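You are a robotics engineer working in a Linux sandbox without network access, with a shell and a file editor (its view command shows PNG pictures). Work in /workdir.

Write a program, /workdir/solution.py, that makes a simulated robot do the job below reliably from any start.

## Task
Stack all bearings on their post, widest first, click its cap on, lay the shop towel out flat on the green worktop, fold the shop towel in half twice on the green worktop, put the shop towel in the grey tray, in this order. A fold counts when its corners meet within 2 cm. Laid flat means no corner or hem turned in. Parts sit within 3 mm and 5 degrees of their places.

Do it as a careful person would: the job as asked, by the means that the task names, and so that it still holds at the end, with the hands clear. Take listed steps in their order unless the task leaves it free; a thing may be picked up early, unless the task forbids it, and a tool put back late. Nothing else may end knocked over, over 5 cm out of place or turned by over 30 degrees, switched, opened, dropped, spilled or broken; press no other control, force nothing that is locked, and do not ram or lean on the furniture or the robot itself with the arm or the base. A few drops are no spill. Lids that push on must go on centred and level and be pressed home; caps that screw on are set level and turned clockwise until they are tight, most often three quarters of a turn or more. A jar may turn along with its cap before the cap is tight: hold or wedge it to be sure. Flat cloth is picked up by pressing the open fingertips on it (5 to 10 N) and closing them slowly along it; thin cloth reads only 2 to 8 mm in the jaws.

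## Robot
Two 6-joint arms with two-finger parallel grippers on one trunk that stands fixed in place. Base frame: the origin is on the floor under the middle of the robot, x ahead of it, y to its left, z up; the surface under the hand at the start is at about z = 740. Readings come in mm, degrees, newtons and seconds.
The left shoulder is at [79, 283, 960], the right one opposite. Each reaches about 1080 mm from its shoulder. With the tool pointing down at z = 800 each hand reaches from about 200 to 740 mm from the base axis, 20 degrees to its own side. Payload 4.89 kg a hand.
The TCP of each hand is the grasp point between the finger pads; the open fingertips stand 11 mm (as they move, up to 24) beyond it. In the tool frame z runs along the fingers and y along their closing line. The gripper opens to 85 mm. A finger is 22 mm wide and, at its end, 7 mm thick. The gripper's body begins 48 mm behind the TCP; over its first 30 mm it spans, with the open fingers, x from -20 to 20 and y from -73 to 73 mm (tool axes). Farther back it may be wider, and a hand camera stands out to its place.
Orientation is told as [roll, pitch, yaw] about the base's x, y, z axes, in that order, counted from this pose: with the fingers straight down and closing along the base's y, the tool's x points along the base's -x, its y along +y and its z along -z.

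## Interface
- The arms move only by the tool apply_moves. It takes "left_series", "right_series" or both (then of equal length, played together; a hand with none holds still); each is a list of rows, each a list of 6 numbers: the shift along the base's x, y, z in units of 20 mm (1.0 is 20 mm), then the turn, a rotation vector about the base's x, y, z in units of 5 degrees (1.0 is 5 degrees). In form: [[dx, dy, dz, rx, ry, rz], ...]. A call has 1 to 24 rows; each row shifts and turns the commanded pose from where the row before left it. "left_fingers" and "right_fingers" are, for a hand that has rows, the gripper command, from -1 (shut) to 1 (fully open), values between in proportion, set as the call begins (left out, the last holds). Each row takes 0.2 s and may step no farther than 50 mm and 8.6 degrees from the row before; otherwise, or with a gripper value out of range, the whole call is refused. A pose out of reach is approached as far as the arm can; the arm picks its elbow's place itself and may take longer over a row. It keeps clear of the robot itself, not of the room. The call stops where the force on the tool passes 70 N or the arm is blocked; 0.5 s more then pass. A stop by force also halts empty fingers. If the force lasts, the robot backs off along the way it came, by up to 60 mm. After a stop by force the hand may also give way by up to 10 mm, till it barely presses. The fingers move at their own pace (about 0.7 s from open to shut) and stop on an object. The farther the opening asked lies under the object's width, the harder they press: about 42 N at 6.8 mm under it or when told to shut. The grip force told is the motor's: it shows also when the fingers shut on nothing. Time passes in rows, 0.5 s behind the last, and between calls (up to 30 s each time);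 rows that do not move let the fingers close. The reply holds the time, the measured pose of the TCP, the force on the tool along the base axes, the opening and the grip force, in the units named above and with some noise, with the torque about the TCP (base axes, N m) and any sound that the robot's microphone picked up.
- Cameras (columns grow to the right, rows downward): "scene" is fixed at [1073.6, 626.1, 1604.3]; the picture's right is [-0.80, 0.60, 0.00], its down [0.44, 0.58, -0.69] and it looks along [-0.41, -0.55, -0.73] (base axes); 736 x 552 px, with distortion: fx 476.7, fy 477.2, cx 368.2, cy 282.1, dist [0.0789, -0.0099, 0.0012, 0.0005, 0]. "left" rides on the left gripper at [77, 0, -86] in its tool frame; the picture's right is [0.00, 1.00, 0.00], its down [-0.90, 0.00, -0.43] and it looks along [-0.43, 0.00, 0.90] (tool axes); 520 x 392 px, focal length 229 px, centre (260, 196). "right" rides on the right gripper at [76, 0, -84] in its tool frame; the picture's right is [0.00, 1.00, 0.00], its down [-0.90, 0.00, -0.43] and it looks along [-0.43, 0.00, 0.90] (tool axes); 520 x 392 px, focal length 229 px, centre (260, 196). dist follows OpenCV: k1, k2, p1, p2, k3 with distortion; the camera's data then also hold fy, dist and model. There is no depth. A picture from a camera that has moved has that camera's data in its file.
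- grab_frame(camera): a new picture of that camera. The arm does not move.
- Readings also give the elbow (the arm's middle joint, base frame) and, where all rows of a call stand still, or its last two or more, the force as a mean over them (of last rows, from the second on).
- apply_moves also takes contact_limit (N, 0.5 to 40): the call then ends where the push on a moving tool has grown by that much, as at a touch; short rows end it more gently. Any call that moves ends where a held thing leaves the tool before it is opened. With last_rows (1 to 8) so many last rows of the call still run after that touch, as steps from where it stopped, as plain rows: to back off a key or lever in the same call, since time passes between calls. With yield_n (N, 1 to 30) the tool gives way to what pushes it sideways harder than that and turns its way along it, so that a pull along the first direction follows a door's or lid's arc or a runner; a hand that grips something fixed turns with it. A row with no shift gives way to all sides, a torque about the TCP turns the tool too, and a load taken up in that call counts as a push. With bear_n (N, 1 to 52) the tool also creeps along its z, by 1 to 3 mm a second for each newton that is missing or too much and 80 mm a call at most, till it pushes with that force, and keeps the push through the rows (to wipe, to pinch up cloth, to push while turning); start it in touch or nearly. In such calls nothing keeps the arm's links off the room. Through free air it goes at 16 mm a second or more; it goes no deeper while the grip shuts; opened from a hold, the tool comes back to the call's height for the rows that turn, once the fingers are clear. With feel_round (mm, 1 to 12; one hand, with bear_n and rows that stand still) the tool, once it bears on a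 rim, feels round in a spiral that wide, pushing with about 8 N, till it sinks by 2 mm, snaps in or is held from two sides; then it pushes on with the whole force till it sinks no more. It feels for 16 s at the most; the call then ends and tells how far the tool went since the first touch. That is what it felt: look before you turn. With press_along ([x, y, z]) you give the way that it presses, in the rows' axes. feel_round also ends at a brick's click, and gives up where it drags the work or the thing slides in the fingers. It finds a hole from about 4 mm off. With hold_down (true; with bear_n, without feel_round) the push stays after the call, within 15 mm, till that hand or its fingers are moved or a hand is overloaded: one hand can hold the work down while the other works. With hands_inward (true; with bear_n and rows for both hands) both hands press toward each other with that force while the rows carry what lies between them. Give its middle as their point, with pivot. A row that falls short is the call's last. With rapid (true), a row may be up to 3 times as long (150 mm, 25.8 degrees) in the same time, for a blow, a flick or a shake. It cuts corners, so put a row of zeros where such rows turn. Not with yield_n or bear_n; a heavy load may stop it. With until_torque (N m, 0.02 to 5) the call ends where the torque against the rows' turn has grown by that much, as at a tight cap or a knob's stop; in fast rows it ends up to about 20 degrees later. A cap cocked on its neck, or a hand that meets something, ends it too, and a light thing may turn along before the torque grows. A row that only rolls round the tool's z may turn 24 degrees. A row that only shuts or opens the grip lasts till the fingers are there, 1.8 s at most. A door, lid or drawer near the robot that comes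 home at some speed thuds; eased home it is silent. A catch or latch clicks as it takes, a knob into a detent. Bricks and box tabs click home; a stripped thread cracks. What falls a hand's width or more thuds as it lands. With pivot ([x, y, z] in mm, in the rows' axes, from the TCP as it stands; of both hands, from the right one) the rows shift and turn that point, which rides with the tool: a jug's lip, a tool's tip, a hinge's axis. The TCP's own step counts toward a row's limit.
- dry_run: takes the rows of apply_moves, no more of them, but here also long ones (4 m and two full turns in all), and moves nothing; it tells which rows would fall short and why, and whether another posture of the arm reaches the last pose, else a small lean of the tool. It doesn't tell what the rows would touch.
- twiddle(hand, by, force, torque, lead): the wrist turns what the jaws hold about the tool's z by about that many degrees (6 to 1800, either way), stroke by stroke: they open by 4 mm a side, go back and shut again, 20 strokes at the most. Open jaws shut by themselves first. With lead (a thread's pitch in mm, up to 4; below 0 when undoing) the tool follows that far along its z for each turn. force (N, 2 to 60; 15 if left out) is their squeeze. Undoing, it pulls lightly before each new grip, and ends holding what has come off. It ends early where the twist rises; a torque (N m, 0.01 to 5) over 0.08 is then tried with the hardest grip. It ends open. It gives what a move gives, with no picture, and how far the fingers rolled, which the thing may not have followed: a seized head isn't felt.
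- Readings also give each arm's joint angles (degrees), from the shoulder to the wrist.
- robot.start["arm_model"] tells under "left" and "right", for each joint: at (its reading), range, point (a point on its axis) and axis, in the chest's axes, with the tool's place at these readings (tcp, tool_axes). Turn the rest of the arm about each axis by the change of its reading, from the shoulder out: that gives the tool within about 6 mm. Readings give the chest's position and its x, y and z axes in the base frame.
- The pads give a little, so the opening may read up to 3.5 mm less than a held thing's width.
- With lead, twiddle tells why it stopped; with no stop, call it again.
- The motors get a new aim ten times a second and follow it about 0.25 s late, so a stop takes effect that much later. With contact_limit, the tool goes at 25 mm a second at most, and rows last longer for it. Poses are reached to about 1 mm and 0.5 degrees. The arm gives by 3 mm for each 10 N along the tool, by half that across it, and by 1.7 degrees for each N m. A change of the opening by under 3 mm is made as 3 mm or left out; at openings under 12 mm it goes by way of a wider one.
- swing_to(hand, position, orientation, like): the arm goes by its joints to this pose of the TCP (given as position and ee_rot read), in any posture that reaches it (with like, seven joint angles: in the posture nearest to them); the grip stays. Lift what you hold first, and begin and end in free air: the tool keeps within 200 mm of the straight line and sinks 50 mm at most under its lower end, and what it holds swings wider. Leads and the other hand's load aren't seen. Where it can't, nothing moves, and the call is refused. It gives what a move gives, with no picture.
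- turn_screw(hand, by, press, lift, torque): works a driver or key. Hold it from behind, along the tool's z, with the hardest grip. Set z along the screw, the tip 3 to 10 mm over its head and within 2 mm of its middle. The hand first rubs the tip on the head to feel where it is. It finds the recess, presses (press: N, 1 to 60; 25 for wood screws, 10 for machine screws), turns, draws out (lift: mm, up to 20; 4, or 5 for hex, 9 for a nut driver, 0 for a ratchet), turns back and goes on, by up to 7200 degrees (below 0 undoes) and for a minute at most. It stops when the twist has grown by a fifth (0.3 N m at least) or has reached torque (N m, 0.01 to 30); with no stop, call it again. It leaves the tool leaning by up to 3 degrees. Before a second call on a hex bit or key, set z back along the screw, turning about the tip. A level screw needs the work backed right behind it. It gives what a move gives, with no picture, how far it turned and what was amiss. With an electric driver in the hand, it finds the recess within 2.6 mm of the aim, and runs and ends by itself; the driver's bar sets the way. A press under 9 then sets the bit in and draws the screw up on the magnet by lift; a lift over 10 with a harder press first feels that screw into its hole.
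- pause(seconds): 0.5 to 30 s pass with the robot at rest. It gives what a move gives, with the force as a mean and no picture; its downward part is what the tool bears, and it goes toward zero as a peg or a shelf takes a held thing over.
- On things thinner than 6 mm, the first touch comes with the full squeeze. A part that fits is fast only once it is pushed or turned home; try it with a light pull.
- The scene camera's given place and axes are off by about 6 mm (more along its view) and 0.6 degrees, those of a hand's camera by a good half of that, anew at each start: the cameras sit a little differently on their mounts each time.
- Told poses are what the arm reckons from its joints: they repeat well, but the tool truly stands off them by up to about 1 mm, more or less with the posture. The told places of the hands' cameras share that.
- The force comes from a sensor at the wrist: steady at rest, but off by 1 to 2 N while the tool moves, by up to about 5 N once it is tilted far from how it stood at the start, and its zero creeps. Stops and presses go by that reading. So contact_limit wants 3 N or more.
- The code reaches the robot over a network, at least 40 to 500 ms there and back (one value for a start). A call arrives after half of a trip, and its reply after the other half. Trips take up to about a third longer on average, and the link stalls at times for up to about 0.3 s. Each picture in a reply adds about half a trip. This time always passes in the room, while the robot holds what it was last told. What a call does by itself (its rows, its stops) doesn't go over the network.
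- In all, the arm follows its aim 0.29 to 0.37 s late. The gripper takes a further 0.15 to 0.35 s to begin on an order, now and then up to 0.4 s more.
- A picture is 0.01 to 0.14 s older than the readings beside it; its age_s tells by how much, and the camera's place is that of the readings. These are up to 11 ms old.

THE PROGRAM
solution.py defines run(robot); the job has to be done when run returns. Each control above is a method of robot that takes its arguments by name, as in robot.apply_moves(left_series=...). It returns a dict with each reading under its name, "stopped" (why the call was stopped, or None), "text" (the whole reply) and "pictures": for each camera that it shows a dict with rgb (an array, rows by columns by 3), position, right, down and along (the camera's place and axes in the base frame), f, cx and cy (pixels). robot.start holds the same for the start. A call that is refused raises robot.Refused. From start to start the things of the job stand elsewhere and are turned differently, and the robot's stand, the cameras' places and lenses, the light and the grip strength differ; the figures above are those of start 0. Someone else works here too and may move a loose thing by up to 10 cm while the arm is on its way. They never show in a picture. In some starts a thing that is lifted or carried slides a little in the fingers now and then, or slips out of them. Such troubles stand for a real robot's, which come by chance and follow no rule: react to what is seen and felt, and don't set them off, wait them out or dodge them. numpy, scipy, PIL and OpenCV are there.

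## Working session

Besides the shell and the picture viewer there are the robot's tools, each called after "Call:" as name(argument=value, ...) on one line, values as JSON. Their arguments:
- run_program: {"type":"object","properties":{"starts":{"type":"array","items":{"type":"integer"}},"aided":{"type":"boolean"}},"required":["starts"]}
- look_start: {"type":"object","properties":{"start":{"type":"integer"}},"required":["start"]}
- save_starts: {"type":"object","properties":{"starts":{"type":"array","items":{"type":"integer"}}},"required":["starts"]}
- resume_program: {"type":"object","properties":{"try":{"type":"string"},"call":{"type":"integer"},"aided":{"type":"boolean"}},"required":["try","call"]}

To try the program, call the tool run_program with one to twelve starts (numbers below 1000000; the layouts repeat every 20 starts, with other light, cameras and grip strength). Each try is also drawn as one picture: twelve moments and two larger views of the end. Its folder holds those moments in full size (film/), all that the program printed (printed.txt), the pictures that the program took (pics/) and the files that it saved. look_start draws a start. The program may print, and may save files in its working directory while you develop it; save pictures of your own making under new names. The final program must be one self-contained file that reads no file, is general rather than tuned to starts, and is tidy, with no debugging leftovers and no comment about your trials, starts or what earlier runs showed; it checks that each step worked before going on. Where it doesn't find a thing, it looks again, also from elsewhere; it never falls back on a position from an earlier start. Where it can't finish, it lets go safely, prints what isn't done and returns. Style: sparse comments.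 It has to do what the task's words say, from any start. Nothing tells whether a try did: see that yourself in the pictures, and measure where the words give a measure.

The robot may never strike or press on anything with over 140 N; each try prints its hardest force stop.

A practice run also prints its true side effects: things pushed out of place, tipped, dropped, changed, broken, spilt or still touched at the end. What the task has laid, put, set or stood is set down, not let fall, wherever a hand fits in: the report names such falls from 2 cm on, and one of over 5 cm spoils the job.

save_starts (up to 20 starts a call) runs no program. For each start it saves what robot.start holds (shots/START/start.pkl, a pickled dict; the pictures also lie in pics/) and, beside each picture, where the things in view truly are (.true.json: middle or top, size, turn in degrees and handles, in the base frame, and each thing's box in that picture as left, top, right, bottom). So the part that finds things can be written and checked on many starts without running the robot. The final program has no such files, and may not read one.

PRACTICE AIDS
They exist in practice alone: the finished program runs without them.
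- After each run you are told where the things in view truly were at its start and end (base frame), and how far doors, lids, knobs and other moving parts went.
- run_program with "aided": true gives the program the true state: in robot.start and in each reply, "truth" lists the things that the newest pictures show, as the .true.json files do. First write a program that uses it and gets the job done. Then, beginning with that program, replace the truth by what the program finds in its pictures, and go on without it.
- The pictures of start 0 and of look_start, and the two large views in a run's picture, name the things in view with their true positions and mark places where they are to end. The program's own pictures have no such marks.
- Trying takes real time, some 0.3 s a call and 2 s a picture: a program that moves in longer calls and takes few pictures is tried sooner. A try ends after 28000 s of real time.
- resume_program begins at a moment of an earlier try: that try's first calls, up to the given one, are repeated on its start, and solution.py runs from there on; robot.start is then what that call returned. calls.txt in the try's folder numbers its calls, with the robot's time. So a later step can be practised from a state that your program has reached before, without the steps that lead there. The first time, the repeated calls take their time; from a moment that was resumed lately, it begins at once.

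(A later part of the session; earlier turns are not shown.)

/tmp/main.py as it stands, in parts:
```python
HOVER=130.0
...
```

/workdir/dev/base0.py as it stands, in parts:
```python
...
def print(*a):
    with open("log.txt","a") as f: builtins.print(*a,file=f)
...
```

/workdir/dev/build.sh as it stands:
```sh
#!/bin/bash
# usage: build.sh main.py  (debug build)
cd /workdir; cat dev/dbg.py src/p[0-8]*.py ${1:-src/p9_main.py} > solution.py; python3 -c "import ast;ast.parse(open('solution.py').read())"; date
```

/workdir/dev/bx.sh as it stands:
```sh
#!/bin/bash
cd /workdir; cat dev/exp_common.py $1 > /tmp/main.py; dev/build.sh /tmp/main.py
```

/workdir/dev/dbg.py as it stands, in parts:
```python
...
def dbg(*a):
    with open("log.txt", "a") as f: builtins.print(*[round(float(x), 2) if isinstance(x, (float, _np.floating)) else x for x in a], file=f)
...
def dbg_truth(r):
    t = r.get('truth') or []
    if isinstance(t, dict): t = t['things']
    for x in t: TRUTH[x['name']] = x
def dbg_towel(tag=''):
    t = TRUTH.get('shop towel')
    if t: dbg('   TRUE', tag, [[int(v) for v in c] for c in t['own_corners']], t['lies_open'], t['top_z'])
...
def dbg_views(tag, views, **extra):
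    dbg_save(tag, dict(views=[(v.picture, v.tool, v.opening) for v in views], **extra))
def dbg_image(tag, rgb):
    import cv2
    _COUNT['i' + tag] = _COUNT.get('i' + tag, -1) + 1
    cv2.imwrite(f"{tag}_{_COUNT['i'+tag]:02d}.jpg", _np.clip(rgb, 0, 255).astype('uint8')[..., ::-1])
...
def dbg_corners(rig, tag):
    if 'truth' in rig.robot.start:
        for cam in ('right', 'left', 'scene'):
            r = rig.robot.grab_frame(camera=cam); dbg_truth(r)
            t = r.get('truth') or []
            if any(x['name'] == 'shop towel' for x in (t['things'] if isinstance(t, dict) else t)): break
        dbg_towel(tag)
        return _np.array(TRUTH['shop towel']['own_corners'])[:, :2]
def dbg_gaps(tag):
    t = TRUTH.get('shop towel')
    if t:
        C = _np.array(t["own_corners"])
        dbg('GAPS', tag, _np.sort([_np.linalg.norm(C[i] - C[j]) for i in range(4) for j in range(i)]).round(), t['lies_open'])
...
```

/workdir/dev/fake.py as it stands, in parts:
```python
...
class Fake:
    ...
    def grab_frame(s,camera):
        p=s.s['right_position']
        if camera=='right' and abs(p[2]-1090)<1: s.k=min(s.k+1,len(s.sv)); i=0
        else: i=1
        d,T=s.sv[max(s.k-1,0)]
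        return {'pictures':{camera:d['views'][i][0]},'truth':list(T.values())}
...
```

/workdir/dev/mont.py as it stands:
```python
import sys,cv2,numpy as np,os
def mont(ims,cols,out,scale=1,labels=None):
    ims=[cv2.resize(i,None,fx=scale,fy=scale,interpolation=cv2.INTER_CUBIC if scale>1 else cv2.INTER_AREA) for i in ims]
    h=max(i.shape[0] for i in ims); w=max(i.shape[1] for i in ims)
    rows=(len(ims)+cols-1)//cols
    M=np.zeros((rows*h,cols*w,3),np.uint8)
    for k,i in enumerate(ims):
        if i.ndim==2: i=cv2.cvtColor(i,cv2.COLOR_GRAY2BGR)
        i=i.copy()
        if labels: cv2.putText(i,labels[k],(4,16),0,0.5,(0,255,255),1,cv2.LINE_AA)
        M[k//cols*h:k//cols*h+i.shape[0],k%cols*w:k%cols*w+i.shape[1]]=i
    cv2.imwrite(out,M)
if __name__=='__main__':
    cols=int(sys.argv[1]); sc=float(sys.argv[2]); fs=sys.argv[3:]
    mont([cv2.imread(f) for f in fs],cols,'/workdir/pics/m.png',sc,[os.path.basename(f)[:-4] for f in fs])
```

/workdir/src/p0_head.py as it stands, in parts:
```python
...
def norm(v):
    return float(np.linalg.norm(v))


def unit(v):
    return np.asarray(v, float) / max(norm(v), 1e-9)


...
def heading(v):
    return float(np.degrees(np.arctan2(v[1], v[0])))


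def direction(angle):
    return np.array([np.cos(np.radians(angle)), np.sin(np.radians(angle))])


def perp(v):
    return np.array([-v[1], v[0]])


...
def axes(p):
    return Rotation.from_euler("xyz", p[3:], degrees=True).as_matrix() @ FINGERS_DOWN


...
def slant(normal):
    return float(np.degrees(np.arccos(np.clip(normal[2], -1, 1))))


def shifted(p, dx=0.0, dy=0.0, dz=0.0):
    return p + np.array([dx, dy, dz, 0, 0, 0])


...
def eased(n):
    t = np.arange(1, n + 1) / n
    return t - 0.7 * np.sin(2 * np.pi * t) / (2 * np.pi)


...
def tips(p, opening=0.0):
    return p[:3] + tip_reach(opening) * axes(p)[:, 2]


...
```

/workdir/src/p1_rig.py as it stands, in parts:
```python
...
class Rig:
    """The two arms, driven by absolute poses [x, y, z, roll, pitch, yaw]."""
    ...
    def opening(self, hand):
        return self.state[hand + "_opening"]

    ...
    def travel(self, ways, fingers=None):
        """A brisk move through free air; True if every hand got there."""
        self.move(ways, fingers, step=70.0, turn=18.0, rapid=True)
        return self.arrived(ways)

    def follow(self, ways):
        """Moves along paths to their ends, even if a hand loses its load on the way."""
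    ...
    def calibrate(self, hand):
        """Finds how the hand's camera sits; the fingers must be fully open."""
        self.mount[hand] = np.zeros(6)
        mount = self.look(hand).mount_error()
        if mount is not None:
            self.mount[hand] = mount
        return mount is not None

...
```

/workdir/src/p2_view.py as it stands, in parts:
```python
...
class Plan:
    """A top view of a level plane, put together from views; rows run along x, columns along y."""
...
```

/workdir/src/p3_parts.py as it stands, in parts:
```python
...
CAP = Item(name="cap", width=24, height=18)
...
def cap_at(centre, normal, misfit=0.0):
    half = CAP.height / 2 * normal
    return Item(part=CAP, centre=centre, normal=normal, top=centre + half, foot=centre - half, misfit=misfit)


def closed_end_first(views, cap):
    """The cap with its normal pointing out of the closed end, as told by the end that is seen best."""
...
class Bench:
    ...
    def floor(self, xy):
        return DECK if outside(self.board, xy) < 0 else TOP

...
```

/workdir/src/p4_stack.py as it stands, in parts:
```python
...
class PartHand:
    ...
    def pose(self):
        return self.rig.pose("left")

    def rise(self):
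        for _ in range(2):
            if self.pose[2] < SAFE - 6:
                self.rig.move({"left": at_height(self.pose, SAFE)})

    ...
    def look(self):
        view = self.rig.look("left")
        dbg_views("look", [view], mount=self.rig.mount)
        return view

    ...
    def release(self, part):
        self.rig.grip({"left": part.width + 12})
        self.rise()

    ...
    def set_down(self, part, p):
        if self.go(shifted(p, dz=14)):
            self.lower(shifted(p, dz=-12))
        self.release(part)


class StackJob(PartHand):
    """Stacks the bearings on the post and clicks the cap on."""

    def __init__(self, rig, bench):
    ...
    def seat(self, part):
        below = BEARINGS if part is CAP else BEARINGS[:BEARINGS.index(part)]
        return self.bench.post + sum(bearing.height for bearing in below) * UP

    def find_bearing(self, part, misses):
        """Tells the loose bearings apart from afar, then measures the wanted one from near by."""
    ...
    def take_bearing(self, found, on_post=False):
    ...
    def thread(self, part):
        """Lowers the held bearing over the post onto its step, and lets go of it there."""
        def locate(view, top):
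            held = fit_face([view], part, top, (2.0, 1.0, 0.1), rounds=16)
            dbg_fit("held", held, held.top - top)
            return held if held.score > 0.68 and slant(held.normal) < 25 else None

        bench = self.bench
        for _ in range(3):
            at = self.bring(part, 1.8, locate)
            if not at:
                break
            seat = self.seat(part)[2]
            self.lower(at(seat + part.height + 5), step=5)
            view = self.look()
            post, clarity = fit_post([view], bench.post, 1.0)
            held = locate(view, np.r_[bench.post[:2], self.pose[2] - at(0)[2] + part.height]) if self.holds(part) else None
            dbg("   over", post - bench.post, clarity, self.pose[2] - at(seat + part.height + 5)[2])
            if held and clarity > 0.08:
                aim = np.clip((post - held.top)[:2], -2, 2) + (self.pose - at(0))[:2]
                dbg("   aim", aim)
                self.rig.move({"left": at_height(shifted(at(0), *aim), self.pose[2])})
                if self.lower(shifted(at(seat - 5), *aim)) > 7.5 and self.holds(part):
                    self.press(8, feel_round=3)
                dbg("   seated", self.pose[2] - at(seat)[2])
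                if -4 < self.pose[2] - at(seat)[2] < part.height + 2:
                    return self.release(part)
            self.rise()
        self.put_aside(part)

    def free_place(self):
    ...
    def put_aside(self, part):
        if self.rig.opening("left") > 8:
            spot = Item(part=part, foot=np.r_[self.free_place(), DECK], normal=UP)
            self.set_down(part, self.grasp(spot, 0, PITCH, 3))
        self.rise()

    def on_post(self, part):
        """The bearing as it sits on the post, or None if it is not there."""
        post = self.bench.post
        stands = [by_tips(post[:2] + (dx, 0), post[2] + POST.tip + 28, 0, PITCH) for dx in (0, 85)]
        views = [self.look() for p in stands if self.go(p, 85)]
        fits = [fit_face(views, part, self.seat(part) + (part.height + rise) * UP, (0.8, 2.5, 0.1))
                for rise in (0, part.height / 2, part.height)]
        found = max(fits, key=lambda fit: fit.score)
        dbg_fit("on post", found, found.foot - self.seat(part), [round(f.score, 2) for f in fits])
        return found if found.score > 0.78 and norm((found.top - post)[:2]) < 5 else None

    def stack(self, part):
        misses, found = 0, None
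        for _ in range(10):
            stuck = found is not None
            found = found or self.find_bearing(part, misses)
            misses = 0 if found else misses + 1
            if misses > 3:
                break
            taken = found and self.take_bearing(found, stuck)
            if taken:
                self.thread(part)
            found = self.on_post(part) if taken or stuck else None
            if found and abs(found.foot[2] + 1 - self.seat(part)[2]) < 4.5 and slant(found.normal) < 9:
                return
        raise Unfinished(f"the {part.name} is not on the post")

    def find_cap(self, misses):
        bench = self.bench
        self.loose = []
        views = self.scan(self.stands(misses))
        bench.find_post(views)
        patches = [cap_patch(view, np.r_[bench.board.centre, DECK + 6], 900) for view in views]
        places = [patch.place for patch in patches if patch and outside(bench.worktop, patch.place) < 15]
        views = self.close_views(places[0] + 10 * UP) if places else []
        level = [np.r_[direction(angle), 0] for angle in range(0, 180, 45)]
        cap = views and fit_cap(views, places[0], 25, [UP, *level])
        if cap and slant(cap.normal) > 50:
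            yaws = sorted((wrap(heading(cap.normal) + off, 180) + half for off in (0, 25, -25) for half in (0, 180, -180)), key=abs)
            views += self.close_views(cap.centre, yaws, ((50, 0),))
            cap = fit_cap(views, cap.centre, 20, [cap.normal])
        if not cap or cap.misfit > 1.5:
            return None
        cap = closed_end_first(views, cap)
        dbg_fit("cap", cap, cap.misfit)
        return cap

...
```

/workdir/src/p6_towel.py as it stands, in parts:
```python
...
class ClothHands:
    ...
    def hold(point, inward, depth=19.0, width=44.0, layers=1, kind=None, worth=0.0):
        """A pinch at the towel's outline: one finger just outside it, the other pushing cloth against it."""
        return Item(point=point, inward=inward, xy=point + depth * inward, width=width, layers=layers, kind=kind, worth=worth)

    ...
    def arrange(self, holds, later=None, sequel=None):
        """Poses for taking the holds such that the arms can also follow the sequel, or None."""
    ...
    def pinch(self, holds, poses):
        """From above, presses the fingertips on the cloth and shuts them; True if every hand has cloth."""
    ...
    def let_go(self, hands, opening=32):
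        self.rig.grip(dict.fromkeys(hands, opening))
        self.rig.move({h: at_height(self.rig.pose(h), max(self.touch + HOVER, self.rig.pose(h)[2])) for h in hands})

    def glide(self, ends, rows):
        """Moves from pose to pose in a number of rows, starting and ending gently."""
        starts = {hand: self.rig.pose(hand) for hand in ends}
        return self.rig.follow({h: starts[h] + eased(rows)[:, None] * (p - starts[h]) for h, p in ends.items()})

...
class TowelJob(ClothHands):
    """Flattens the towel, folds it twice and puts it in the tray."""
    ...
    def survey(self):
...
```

```bash
cd /workdir; python3 - <<'EOF'
s=open('src/p4_stack.py').read()
s=s.replace('''        """Lowers the held bearing over the post onto its step, and lets go of it there."""''','''        """Lowers the held bearing over the post onto its step; True if it was let go of there."""''')
s=s.replace('''                    return self.release(part)
            self.rise()
        self.put_aside(part)
''','''                    self.release(part)
                    return True
            self.rise()
        self.put_aside(part)
        return False
''')
s=s.replace('''    def on_post(self, part):
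        """The bearing as it sits on the post, or None if it is not there."""''','''    def on_post(self, part, likely):
        """The bearing as it sits on the post, or None if it is not there."""''')
s=s.replace('''        return found if found.score > 0.78 and norm((found.top - post)[:2]) < 5 else None
''','''        return found if found.score > (0.6 if likely else 0.8) and norm((found.top - post)[:2]) < 5 else None
''')
s=s.replace('''        misses, found = 0, None
        for _ in range(10):
            stuck = found is not None
            found = found or self.find_bearing(part, misses)
            misses = 0 if found else misses + 1
            if misses > 3:
                break
            taken = found and self.take_bearing(found, stuck)
            if taken:
                self.thread(part)
            found = self.on_post(part) if taken or stuck else None
            if found and abs(found.foot[2] + 1 - self.seat(part)[2]) < 4.5 and slant(found.normal) < 9:
                return
''','''        misses, found, carried = 0, None, False
        for _ in range(10):
            stuck = found is not None
            found = found or self.find_bearing(part, misses)
            misses = 0 if found else misses + 1
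            if misses > 3:
                break
            taken = bool(found and self.take_bearing(found, stuck))
            carried |= taken
            likely = self.thread(part) if taken else stuck or carried and misses == 3
            found = self.on_post(part, likely) if taken or likely else None
            if found and abs(found.foot[2] + 1 - self.seat(part)[2]) < 4.5 and slant(found.normal) < 9:
                return
''')
s=s.replace('''        if not cap or cap.misfit > 1.5:
            return None
        cap = closed_end_first(views, cap)
''','''        if not cap or cap.misfit > 3.5:
            return None
        if slant(cap.normal) > 78:
            cap = cap_at(np.r_[cap.centre[:2], bench.floor(cap.centre) + CAP.width / 2], unit(cap.normal * (1, 1, 0)))
        cap = closed_end_first(views, cap)
''')
open('src/p4_stack.py','w').write(s)
EOF
grep -n "TRUE\|GAPS" runs/013_start16/log.txt | tail -12; for r in 014_start16 015_start16; do echo $r; grep  "TRUE\|GAPS\|tips" runs/$r/log.txt; done; python3 - <<'EOF'
import pickle
d,T=pickle.load(open('/workdir/runs/015_start16/tray_00.pkl','rb')); print(T['shop towel']); print(T['grey tray'])
EOF
```

```text
103:   TRUE pinched [[803, -88, 770], [806, -84, 754], [431, -82, 741], [436, -93, 741]] 0.49 770.0
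106:   TRUE mid [[514, -88, 817], [510, -77, 801], [431, -82, 741], [436, -93, 741]] 0.28 817.0
110:   TRUE mid [[461, -88, 789], [458, -77, 773], [431, -83, 741], [436, -93, 741]] 0.25 789.0
114:   TRUE mid [[447, -85, 783], [445, -75, 768], [430, -83, 741], [435, -93, 741]] 0.25 783.0
122:   TRUE survey [[415, -95, 741], [428, -82, 746], [430, -83, 741], [435, -94, 741]] 0.26 767.0
124:GAPS fold2 [ 5. 12. 15. 19. 19. 20.] 0.26
125:   TRUE stack [[415, -95, 741], [428, -82, 746], [430, -83, 741], [435, -94, 741]] 0.26 767.0
132:   TRUE pinched [[437, -72, 750], [436, -72, 759], [440, -76, 749], [451, -88, 754]] 0.25 778.0
135:   TRUE carry [[527, 20, 1046], [526, 21, 1055], [444, -107, 768], [541, 5, 1050]] 0.13 1074.0
140:   TRUE in tray [[512, -555, 761], [511, -554, 770], [533, -530, 745], [527, -571, 765]] 0.2 806.0
144:   TRUE tray [[487, -576, 745], [489, -579, 748], [533, -530, 745], [515, -582, 745]] 0.21 797.0
145:GAPS tray [ 5. 26. 29. 55. 65. 66.] 0.21
014_start16
   TRUE survey [[415, -95, 741], [428, -82, 746], [430, -83, 741], [435, -94, 741]] 0.26 767.0
GAPS stack [ 5. 12. 15. 19. 19. 20.] 0.26
   TRUE survey [[448, -145, 741], [466, -174, 745], [467, -150, 741], [461, -160, 741]] 0.28 769.0
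GAPS staged [12. 15. 20. 20. 24. 34.] 0.28
   TRUE pinched [[460, -137, 741], [479, -185, 745], [476, -146, 741], [470, -155, 741]] 0.25 776.0
GAPS pinched [11. 18. 21. 32. 39. 52.] 0.25
   tips [ 649.3 -232.8  750.7] 4.0
   TRUE lifted [[474, -149, 741], [491, -197, 745], [490, -158, 741], [484, -169, 741]] 0.22 836.0
GAPS lifted [13. 18. 22. 29. 39. 51.] 0.22
   tips [ 650.4 -232.3  814.9] 3.6
   TRUE half [[474, -271, 741], [456, -319, 763], [487, -283, 741], [472, -296, 742]] 0.2 836.0
GAPS half [18. 20. 25. 35. 52. 56.] 0.2
   tips [ 586.9 -434.1  815.2] 3.6
   TRUE in [[463, -414, 745], [456, -466, 745], [478, -416, 745], [463, -438, 745]] 0.23 782.0
GAPS in [15. 24. 27. 29. 52. 55.] 0.23
   tips [ 590.4 -586.3  756.3] 4.0
   TRUE tray [[464, -425, 745], [457, -477, 745], [479, -428, 745], [464, -449, 745]] 0.24 780.0
GAPS tray [15. 24. 26. 29. 52. 54.] 0.24
015_start16
   TRUE survey [[415, -95, 741], [428, -82, 746], [430, -83, 741], [435, -94, 741]] 0.26 767.0
GAPS stack [ 5. 12. 15. 19. 19. 20.] 0.26
   TRUE survey [[443, -169, 741], [460, -191, 744], [462, -170, 741], [458, -181, 741]] 0.28 769.0
GAPS staged [11. 12. 19. 19. 21. 28.] 0.28
   TRUE pinched [[442, -209, 757], [470, -216, 784], [461, -210, 741], [464, -226, 742]] 0.23 788.0
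GAPS pinched [16. 25. 32. 40. 44. 44.] 0.23
   tips [ 511.8 -212.8  750.7] 6.1
   TRUE lifted [[440, -215, 811], [470, -215, 849], [460, -218, 802], [464, -227, 818]] 0.19 852.0
GAPS lifted [19. 22. 28. 34. 48. 48.] 0.19
   tips [ 512.3 -212.   814.9] 6.1
   TRUE half [[516, -434, 811], [545, -434, 848], [537, -448, 803], [540, -447, 822]] 0.16 852.0
GAPS half [19. 26. 29. 29. 47. 48.] 0.16
   tips [ 587.3 -434.1  815.4] 6.1
   TRUE in [[522, -598, 767], [549, -578, 790], [541, -597, 745], [547, -602, 765]] 0.18 794.0
GAPS in [21. 25. 29. 35. 41. 49.] 0.18
   tips [ 590.5 -585.6  756.4] 6.1
   TRUE tray [[521, -616, 764], [547, -615, 784], [537, -608, 745], [543, -617, 762]] 0.19 799.0
GAPS tray [20. 22. 22. 26. 33. 41.] 0.19
{'name': 'shop towel', 'centre': [619.0, -526.0, 755.0], 'corners': [[717.0, -439.0, 778.0], [552.0, -429.0, 746.0], [521.0, -616.0, 764.0], [640.0, -599.0, 757.0]], 'top_z': 799.0, 'own_corners': [[521.0, -616.0, 764.0], [547.0, -615.0, 784.0], [537.0, -608.0, 745.0], [543.0, -617.0, 762.0]], 'lies_open': 0.19}
{'name': 'grey tray', 'centre': [588.0, -485.0, 757.0], 'size': [270.0, 270.0, 35.0], 'yaw': -89.0, 'tilt': 0, 'foot_top_z': [740.0, 775.0]}
```

```bash
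cd /workdir; ls runs/014_start16 runs/014_start16/film; python3 dev/mont.py 3 0.75 runs/014_start16/cloth_0*.jpg runs/014_start16/hang_0[0-2].jpg
```

```text
runs/014_start16:
calls.txt
cloth_00.jpg
cloth_01.jpg
cloth_02.jpg
film
film.png
hang_00.jpg
hang_01.jpg
hang_02.jpg
hang_03.jpg
log.txt
pics
printed.txt
solution.py
survey_00.pkl
survey_01.pkl
tray_00.pkl

runs/014_start16/film:
00_0s.png
01_20s.png
02_38s.png
03_59s.png
04_80s.png
05_99s.png
06_122s.png
07_144s.png
08_175s.png
09_207s.png
10_226s.png
11_239s.png
```

View /workdir/pics/m.png

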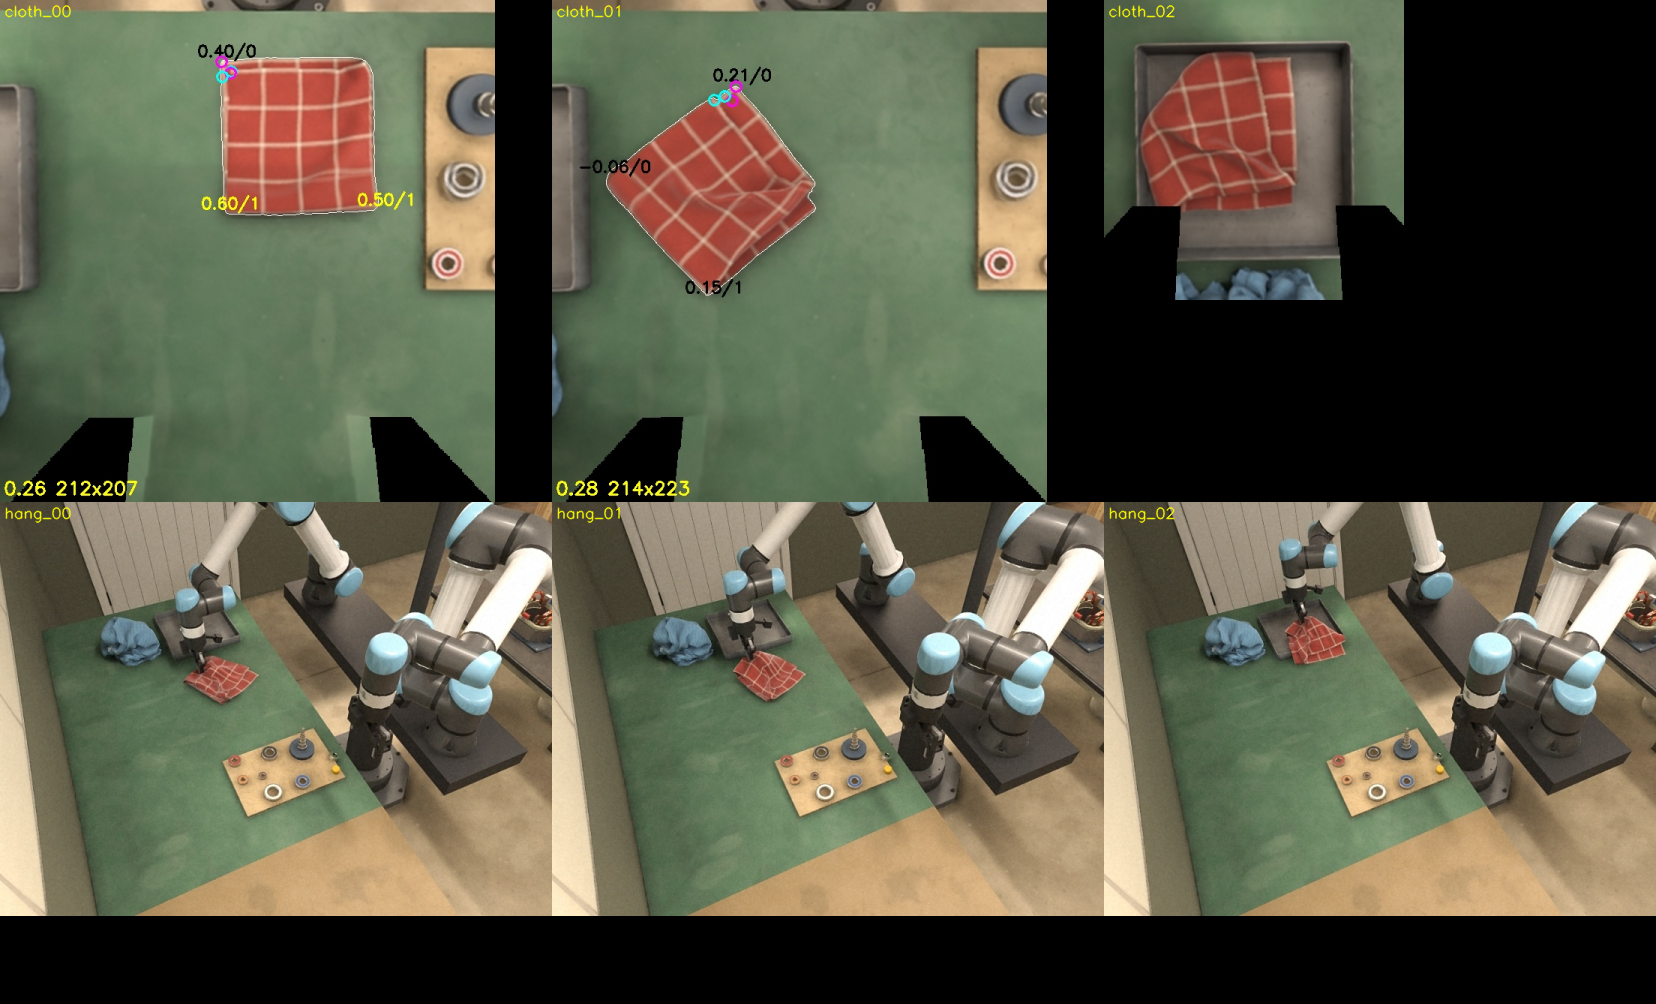

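```bash
cd /workdir; cat > dev/m14.py <<'EOF'
MODE='x'
def look_tray(job):
    rig, tc = job.rig, job.bench.tc
    rig.travel({'right': pose(tc + (60, 0), 1020, 0, 18)}, {'right': 85}); v = rig.look('right'); dbg_views('tray', [v], mount=rig.mount); dbg_towel('tray'); dbg_gaps('tray')
    dbg_image('cloth', Plan([v], tc - 200, tc + 200, 750).rgb)
def peek(job, tag, side=True):
    dbg_corners(job.rig, tag); dbg_gaps(tag); dbg('   tips', tips(job.rig.pose('right')), job.rig.opening('right'))
    if side: dbg_image('hang', job.rig.robot.grab_frame(camera='left')['pictures']['left']['rgb'])
def run(robot):
    dbg_truth(robot.start); dbg(MODE)
    rig = Rig(robot)
    rig.calibrate('right')
    tc, ty, W = np.array([588., -474]), 1.0, np.array([747., -110])
    bench = Item(front=W[0] - 394, spot=np.array([622., -60]), clear=lambda p, w: True, tc=tc, ty=ty)
    job = TowelJob(rig, bench)
    cloth = job.survey(); dbg_gaps('stack')
    d = cloth.box.axes[0]
    a, b = cloth.frame[2], cloth.frame[3]
    edge = (a.tip + b.tip) / 2; inward = -d
    h = {'spine': job.hold(edge, inward, 19, 44, 4), 'deep': job.hold(edge, inward, 36, 80, 5), 'ridge': job.hold(edge, inward, 55, 70, 0.6),
         'pleat': job.hold(edge + 14 * inward, perp(inward), 0, 64, 0.6), 'small': job.hold(edge, inward, 12, 30, 4)}[MODE]
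    P = job.arrange({'right': h}); p = P['right']
    h.layers = 4
    rig.travel({'left': pose((600, 250), 900, -90, -55), 'right': shifted(p, dz=HOVER)}, {'right': h.width})
    job.pinch({'right': h}, P); peek(job, 'pinched')
    job.glide({'right': shifted(p, dx=-70, dz=120)}, 6); job.glide({'right': shifted(p, dx=-110, dz=260)}, 6); peek(job, 'lifted')
    end = tc[0] + 100 - (55 if MODE == 'ridge' else 20)
    job.glide({'right': pose((tc[0] - 105, tc[1]), job.touch + 260, p[5])}, 12); peek(job, 'over', False)
    way = [pose((tc[0] - 105, tc[1]), job.touch + 215, p[5])]
    way += list(way[0] + eased(16)[:, None] * (pose((end, tc[1]), job.touch + 18, p[5]) - way[0]))
    rig.follow({'right': way}); peek(job, 'in', False)
    job.let_go(['right'], 30)
    look_tray(job)
EOF
sed -i "s/^MODE=.*/MODE='spine'/" dev/m14.py; bash dev/bx.sh dev/m14.py
```

```text
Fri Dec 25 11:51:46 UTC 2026
```

Call:
resume_program(try="013_start16", call=123, aided=true)

```text
start 16: the program ran to its end; ended at 228 s after 25 calls; force stops 0; side effects: none; picture: runs/018_start16/film.png
truly, at the start (base frame, mm): white-sealed bearing middle [622.0, 348.0, 755.0], turned -20.0 degrees; black-sealed bearing middle [574.0, 215.0, 756.0], turned -18.0 degrees; blue-sealed bearing middle [527.0, 352.0, 756.0], turned -138.0 degrees; red-sealed bearing middle [684.0, 196.0, 755.0], turned 12.0 degrees; green-sealed bearing middle [392.0, 306.0, 752.0], turned -8.0 degrees; orange-sealed bearing middle [686.0, 270.0, 754.0], turned -90.0 degrees; brown-sealed bearing middle [626.0, 280.0, 753.0], turned -90.0 degrees; keeper cap middle [416.0, 356.0, 758.0], turned 14.0 degrees; shop towel middle [653.0, -65.0, 761.0], its own corners [[623.0, -74.0,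 741.0], [595.0, -176.0, 745.0], [728.0, -124.0, 741.0], [730.0, 77.0, 741.0]], 24% lying open; green worktop top [747.0, -110.0, 740.0], turned -90.0 degrees; grey tray top [588.0, -474.0, 744.0], turned -89.0 degrees; bearing post middle [473.0, 240.0, 804.0], turned -90.0 degrees; bearing board middle [558.0, 280.0, 744.0], turned -90.0 degrees
truly, at the end (base frame, mm): white-sealed bearing middle [622.0, 348.0, 755.0], turned -20.0 degrees; black-sealed bearing middle [574.0, 215.0, 756.0], turned -18.0 degrees; blue-sealed bearing middle [527.0, 352.0, 756.0], turned -138.0 degrees; red-sealed bearing middle [684.0, 196.0, 755.0], turned 12.0 degrees; green-sealed bearing middle [392.0, 306.0, 752.0], turned -8.0 degrees; orange-sealed bearing middle [686.0, 270.0, 754.0], turned -90.0 degrees; brown-sealed bearing middle [626.0, 280.0, 753.0], turned -90.0 degrees; keeper cap middle [416.0, 356.0, 758.0], turned 14.0 degrees; shop towel middle [618.0, -480.0, 752.0], its own corners [[501.0, -563.0, 745.0], [520.0, -563.0, 747.0], [544.0, -581.0, 745.0], [537.0, -572.0, 746.0]], 26% lying open; green worktop top [747.0, -110.0, 740.0], turned -90.0 degrees; grey tray top [588.0, -474.0, 744.0], turned -89.0 degrees; bearing board middle [558.0, 280.0, 744.0], turned -90.0 degrees; bearing post middle [473.0, 240.0, 804.0], turned -90.0 degrees; grey tray middle [588.0, -474.0, 757.0], turned -89.0 degrees; blue t-shirt middle [845.0, -472.0, 784.0], its own corners (two of the hem, then the upper outer ends) [[751.0, -480.0, 743.0], [855.0, -454.0, 742.0], [764.0, -598.0, 752.0], [776.0, -413.0, 741.0]], the middle of its top edge [954.0, -504.0, 744.0], 12% lying open
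```

```bash
cd /workdir; sed -i "s/^MODE=.*/MODE='pleat'/" dev/m14.py; bash dev/bx.sh dev/m14.py
```

```text
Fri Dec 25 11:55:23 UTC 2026
```

Call:
resume_program(try="013_start16", call=123, aided=true)

```text
start 16: the program ran to its end; ended at 227 s after 25 calls; force stops 0; side effects: none; picture: runs/019_start16/film.png
truly, at the start (base frame, mm): white-sealed bearing middle [622.0, 348.0, 755.0], turned -20.0 degrees; black-sealed bearing middle [574.0, 215.0, 756.0], turned -18.0 degrees; blue-sealed bearing middle [527.0, 352.0, 756.0], turned -138.0 degrees; red-sealed bearing middle [684.0, 196.0, 755.0], turned 12.0 degrees; green-sealed bearing middle [392.0, 306.0, 752.0], turned -8.0 degrees; orange-sealed bearing middle [686.0, 270.0, 754.0], turned -90.0 degrees; brown-sealed bearing middle [626.0, 280.0, 753.0], turned -90.0 degrees; keeper cap middle [416.0, 356.0, 758.0], turned 14.0 degrees; shop towel middle [653.0, -65.0, 761.0], its own corners [[623.0, -74.0, 741.0], [595.0, -176.0, 745.0], [728.0, -124.0, 741.0], [730.0, 77.0, 741.0]], 24% lying open; green worktop top [747.0, -110.0, 740.0], turned -90.0 degrees; grey tray top [588.0, -474.0, 744.0], turned -89.0 degrees; bearing post middle [473.0, 240.0, 804.0], turned -90.0 degrees; bearing board middle [558.0, 280.0, 744.0], turned -90.0 degrees
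truly, at the end (base frame, mm): white-sealed bearing middle [622.0, 348.0, 755.0], turned -20.0 degrees; black-sealed bearing middle [574.0, 215.0, 756.0], turned -18.0 degrees; blue-sealed bearing middle [527.0, 352.0, 756.0], turned -138.0 degrees; red-sealed bearing middle [684.0, 196.0, 755.0], turned 12.0 degrees; green-sealed bearing middle [392.0, 306.0, 752.0], turned -8.0 degrees; orange-sealed bearing middle [686.0, 270.0, 754.0], turned -90.0 degrees; brown-sealed bearing middle [626.0, 280.0, 753.0], turned -90.0 degrees; keeper cap middle [416.0, 356.0, 758.0], turned 14.0 degrees; shop towel middle [595.0, -469.0, 756.0], its own corners [[474.0, -551.0, 745.0], [524.0, -558.0, 747.0], [488.0, -499.0, 745.0], [489.0, -528.0, 745.0]], 23% lying open; green worktop top [747.0, -110.0, 740.0], turned -90.0 degrees; grey tray top [588.0, -474.0, 744.0], turned -89.0 degrees; bearing board middle [558.0, 280.0, 744.0], turned -90.0 degrees; bearing post middle [473.0, 240.0, 804.0], turned -90.0 degrees; grey tray middle [588.0, -474.0, 757.0], turned -89.0 degrees; blue t-shirt middle [845.0, -472.0, 784.0], its own corners (two of the hem, then the upper outer ends) [[751.0, -480.0, 743.0], [855.0, -454.0, 742.0], [764.0, -598.0, 752.0], [776.0, -413.0, 741.0]], the middle of its top edge [954.0, -504.0, 744.0], 12% lying open
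```

```bash
cd /workdir; for r in runs/018* runs/019*; do echo $r; grep -v "^      mv" $r/log.txt; done; python3 dev/mont.py 3 1 runs/018*/hang_0*.jpg runs/018*/cloth_01.jpg runs/019*/hang_0*.jpg runs/019*/cloth_01.jpg
```

```text
runs/018_start16
spine
   TRUE survey [[415, -95, 741], [428, -82, 746], [430, -83, 741], [435, -94, 741]] 0.26 767.0
survey 196.3 0.26 [204. 206. 201. 210.] [ 4.3 12.3  2.1  5.3] [(array([618., -92.]), np.float64(0.61), 1), (array([612., 116.]), np.float64(0.48), 1), (array([414., -97.]), np.float64(0.35), 0)]
GAPS stack [ 5. 12. 15. 19. 19. 20.] 0.26
   TRUE pinched [[427, -87, 741], [445, -76, 746], [441, -78, 741], [446, -88, 741]] 0.23 781.0
GAPS pinched [ 7. 11. 13. 17. 19. 22.] 0.23
   tips [595.2   8.7 750.1] 4.4
   TRUE lifted [[439, -80, 838], [444, -74, 860], [489, -95, 845], [444, -85, 856]] 0.08 1029.0
GAPS lifted [12. 19. 23. 47. 52. 53.] 0.08
   tips [485.8   8.6 999.5] 4.4
   TRUE over [[449, -560, 834], [451, -554, 856], [492, -577, 845], [453, -564, 851]] 0.07 1030.0
GAPS over [11. 18. 23. 42. 48. 48.] 0.07
   tips [ 482.5 -473.4  999.5] 4.4
   TRUE in [[502, -563, 745], [521, -563, 747], [544, -581, 745], [538, -572, 746]] 0.23 791.0
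GAPS in [11. 19. 19. 29. 37. 46.] 0.23
   tips [ 668.8 -473.7  760.1] 4.4
   TRUE tray [[501, -563, 745], [520, -563, 747], [544, -581, 745], [537, -572, 746]] 0.26 784.0
GAPS tray [11. 19. 19. 30. 37. 47.] 0.26
runs/019_start16
pleat
   TRUE survey [[415, -95, 741], [428, -82, 746], [430, -83, 741], [435, -94, 741]] 0.26 767.0
survey 196.3 0.26 [204. 206. 201. 210.] [ 4.3 12.3  2.1  5.3] [(array([618., -92.]), np.float64(0.61), 1), (array([612., 116.]), np.float64(0.48), 1), (array([414., -97.]), np.float64(0.35), 0)]
GAPS stack [ 5. 12. 15. 19. 19. 20.] 0.26
   TRUE pinched [[427, -99, 741], [458, -86, 746], [442, -88, 741], [448, -98, 741]] 0.23 792.0
GAPS pinched [12. 16. 17. 19. 21. 34.] 0.23
   tips [601.5   9.3 749.6] 4.4
   TRUE lifted [[458, -46, 821], [461, -52, 880], [451, -18, 810], [450, -26, 819]] 0.09 1021.0
GAPS lifted [12. 22. 31. 59. 67. 78.] 0.09
   tips [ 493.3    9.4 1000.4] 4.0
   TRUE over [[445, -527, 820], [449, -532, 878], [441, -493, 808], [439, -504, 817]] 0.09 1021.0
GAPS over [14. 24. 36. 58. 68. 81.] 0.09
   tips [ 483.3 -474.6 1000.1] 4.0
   TRUE in [[476, -552, 745], [525, -557, 747], [489, -499, 745], [490, -529, 745]] 0.21 801.0
GAPS in [27. 30. 45. 49. 55. 68.] 0.21
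   tips [ 667.5 -473.4  759.4] 4.0
   TRUE tray [[474, -551, 745], [524, -558, 747], [488, -499, 745], [489, -528, 745]] 0.23 796.0
GAPS tray [27. 29. 46. 51. 54. 69.] 0.23
```

View /workdir/pics/m.png

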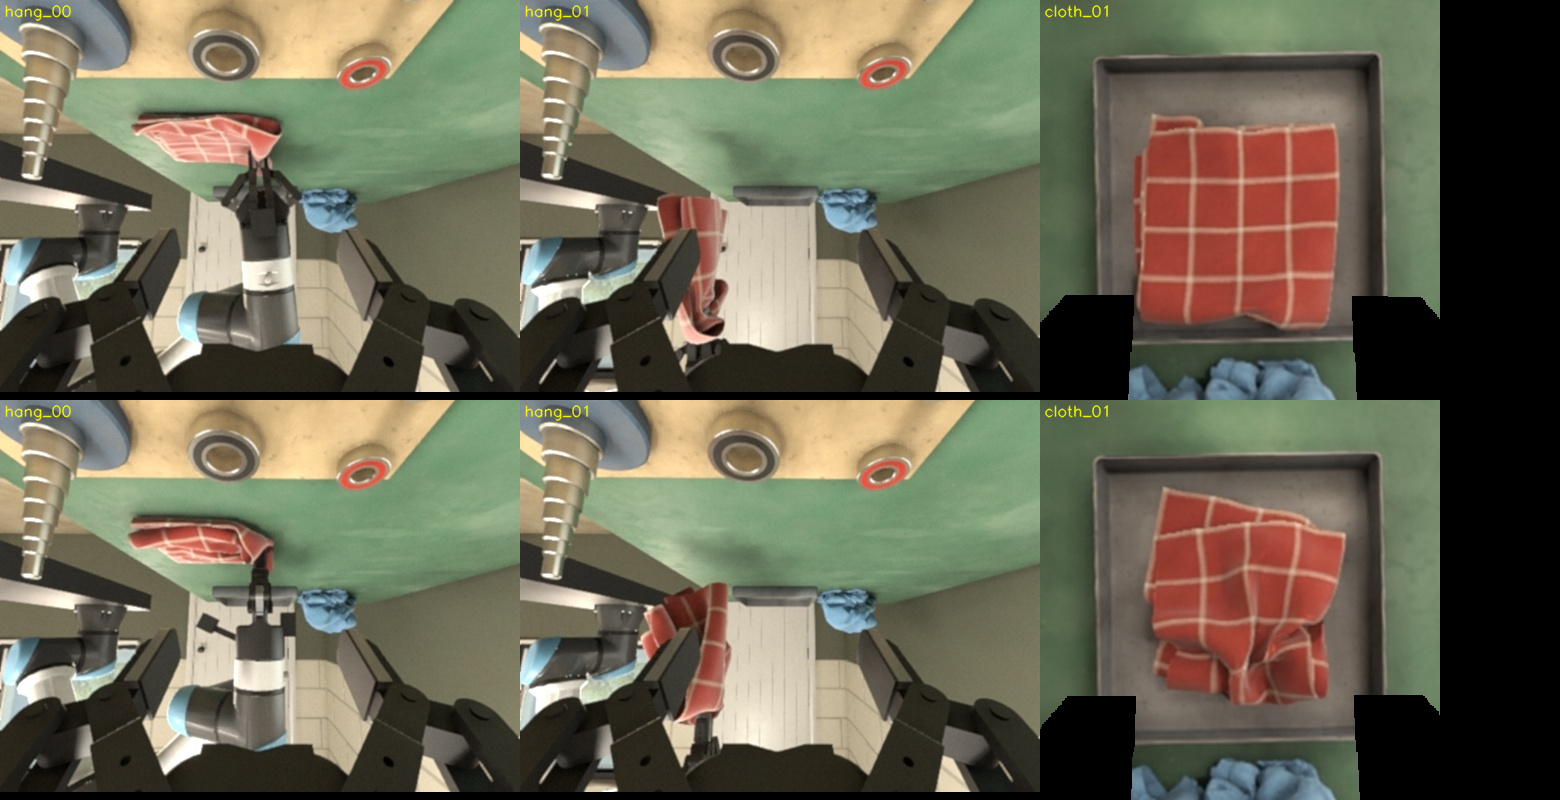

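```bash
cd /workdir
python3 - <<'EOF'
s=open('dev/m14.py').read()
i=s.index("    job.glide({'right': shifted(p, dx=-70, dz=120)}")
s=s[:i]+'''    p = rig.pose('right'); r = 70; c0 = p[:2] - r * d; a0 = heading(d); a1 = ty - 90; d1 = direction(a1)
    def at(c, a, z): return pose(c + r * direction(a), job.touch + z, p[5] + a - a0)
    if PATHK == 'spin':
        c1 = c0 + (10, -60)
        rig.follow({'right': [at(c0 + t * (c1 - c0), a0 + t * (a1 - a0), 14 + min(1, 3 * t) * (LOW - 14)) for t in eased(20)]}); peek(job, 'turned')
    else:
        c1 = c0.copy(); way = []
        for t in eased(20):
            a = a0 + t * (a1 - a0); c1 = c0 + 60 * np.array([np.sin(np.radians(a0 - a)), np.cos(np.radians(a0 - a)) - 1])
            way.append(at(c1, a, 14 + min(1, 3 * t) * (LOW - 14)))
        rig.follow({'right': way}); peek(job, 'turned')
    c2 = tc - (175 + r) * d1; c3 = tc - (30 + r) * d1; c4 = tc + (62 - r) * d1
    job.glide({'right': at(c2, a1, 62)}, 10); peek(job, 'rim')
    job.glide({'right': at(c3, a1, 62)}, 10); peek(job, 'half', False)
    job.glide({'right': at(c4, a1, 22)}, 10); peek(job, 'in', False)
    job.let_go(['right'], 30)
    look_tray(job)
'''
s=s.replace("MODE='pleat'","MODE='spine'; PATHK='spin'; LOW=30").replace("pose((600, 250), 900, -90, -55)","pose((600, 290), 930, -90, -50)")
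open('dev/m15.py','w').write(s)
EOF
bash dev/bx.sh dev/m15.py
```

```text
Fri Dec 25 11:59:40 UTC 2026
```

Call:
resume_program(try="013_start16", call=123, aided=true)

```text
start 16: the program ran to its end; ended at 231 s after 27 calls; force stops 0; side effects: none; picture: runs/020_start16/film.png
truly, at the start (base frame, mm): white-sealed bearing middle [622.0, 348.0, 755.0], turned -20.0 degrees; black-sealed bearing middle [574.0, 215.0, 756.0], turned -18.0 degrees; blue-sealed bearing middle [527.0, 352.0, 756.0], turned -138.0 degrees; red-sealed bearing middle [684.0, 196.0, 755.0], turned 12.0 degrees; green-sealed bearing middle [392.0, 306.0, 752.0], turned -8.0 degrees; orange-sealed bearing middle [686.0, 270.0, 754.0], turned -90.0 degrees; brown-sealed bearing middle [626.0, 280.0, 753.0], turned -90.0 degrees; keeper cap middle [416.0, 356.0, 758.0], turned 14.0 degrees; shop towel middle [653.0, -65.0, 761.0], its own corners [[623.0, -74.0, 741.0], [595.0, -176.0, 745.0], [728.0, -124.0, 741.0], [730.0, 77.0, 741.0]], 24% lying open; green worktop top [747.0, -110.0, 740.0], turned -90.0 degrees; grey tray top [588.0, -474.0, 744.0], turned -89.0 degrees; bearing post middle [473.0, 240.0, 804.0], turned -90.0 degrees; bearing board middle [558.0, 280.0, 744.0], turned -90.0 degrees
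truly, at the end (base frame, mm): white-sealed bearing middle [622.0, 348.0, 755.0], turned -20.0 degrees; black-sealed bearing middle [574.0, 215.0, 756.0], turned -18.0 degrees; blue-sealed bearing middle [527.0, 352.0, 756.0], turned -138.0 degrees; red-sealed bearing middle [684.0, 196.0, 755.0], turned 12.0 degrees; green-sealed bearing middle [392.0, 306.0, 752.0], turned -8.0 degrees; orange-sealed bearing middle [686.0, 270.0, 754.0], turned -90.0 degrees; brown-sealed bearing middle [626.0, 280.0, 753.0], turned -90.0 degrees; keeper cap middle [416.0, 356.0, 758.0], turned 14.0 degrees; shop towel middle [583.0, -476.0, 750.0], its own corners [[485.0, -378.0, 745.0], [495.0, -395.0, 750.0], [492.0, -373.0, 745.0], [485.0, -395.0, 745.0]], 25% lying open; green worktop top [747.0, -110.0, 740.0], turned -90.0 degrees; grey tray top [588.0, -474.0, 744.0], turned -89.0 degrees; bearing board middle [558.0, 280.0, 744.0], turned -90.0 degrees; bearing post middle [473.0, 240.0, 804.0], turned -90.0 degrees; grey tray middle [588.0, -474.0, 757.0], turned -89.0 degrees; blue t-shirt middle [845.0, -472.0, 784.0], its own corners (two of the hem, then the upper outer ends) [[751.0, -480.0, 743.0], [855.0, -454.0, 742.0], [764.0, -598.0, 752.0], [776.0, -413.0, 741.0]], the middle of its top edge [954.0, -504.0, 744.0], 12% lying open
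```

```bash
cd /workdir; for r in runs/020*; do echo $r; grep -v "^      mv" $r/log.txt; done; python3 dev/mont.py 2 1 runs/020*/hang_0*.jpg runs/020*/cloth_01.jpg
```

```text
runs/020_start16
spine
   TRUE survey [[415, -95, 741], [428, -82, 746], [430, -83, 741], [435, -94, 741]] 0.26 767.0
survey 196.3 0.26 [204. 206. 201. 210.] [ 4.3 12.3  2.1  5.3] [(array([618., -92.]), np.float64(0.61), 1), (array([612., 116.]), np.float64(0.48), 1), (array([414., -97.]), np.float64(0.35), 0)]
GAPS stack [ 5. 12. 15. 19. 19. 20.] 0.26
   TRUE pinched [[429, -89, 741], [446, -77, 746], [442, -79, 741], [448, -90, 741]] 0.23 779.0
GAPS pinched [ 7. 13. 14. 16. 19. 21.] 0.23
   tips [595.3   8.8 749.7] 4.4
   TRUE turned [[399, -13, 741], [416, -24, 746], [412, -21, 741], [405, -31, 741]] 0.22 799.0
GAPS turned [ 7. 12. 14. 15. 19. 21.] 0.22
   tips [ 539.  -122.7  770.4] 4.4
   TRUE rim [[474, -166, 741], [488, -182, 746], [482, -173, 741], [475, -185, 742]] 0.2 831.0
GAPS rim [11. 12. 14. 14. 19. 22.] 0.2
   tips [ 585.4 -299.2  801.5] 4.4
   TRUE half [[478, -314, 746], [489, -322, 764], [485, -309, 741], [480, -324, 759]] 0.2 831.0
GAPS half [10. 10. 17. 23. 24. 27.] 0.2
   tips [ 587.  -444.3  801.9] 4.4
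   TRUE in [[484, -378, 745], [495, -395, 750], [492, -373, 745], [485, -396, 745]] 0.23 792.0
GAPS in [ 9. 11. 18. 21. 23. 24.] 0.23
   tips [ 589.  -535.6  762.1] 4.4
   TRUE tray [[485, -378, 745], [495, -395, 750], [492, -373, 745], [485, -395, 745]] 0.25 776.0
GAPS tray [ 9. 11. 17. 20. 23. 23.] 0.25
```

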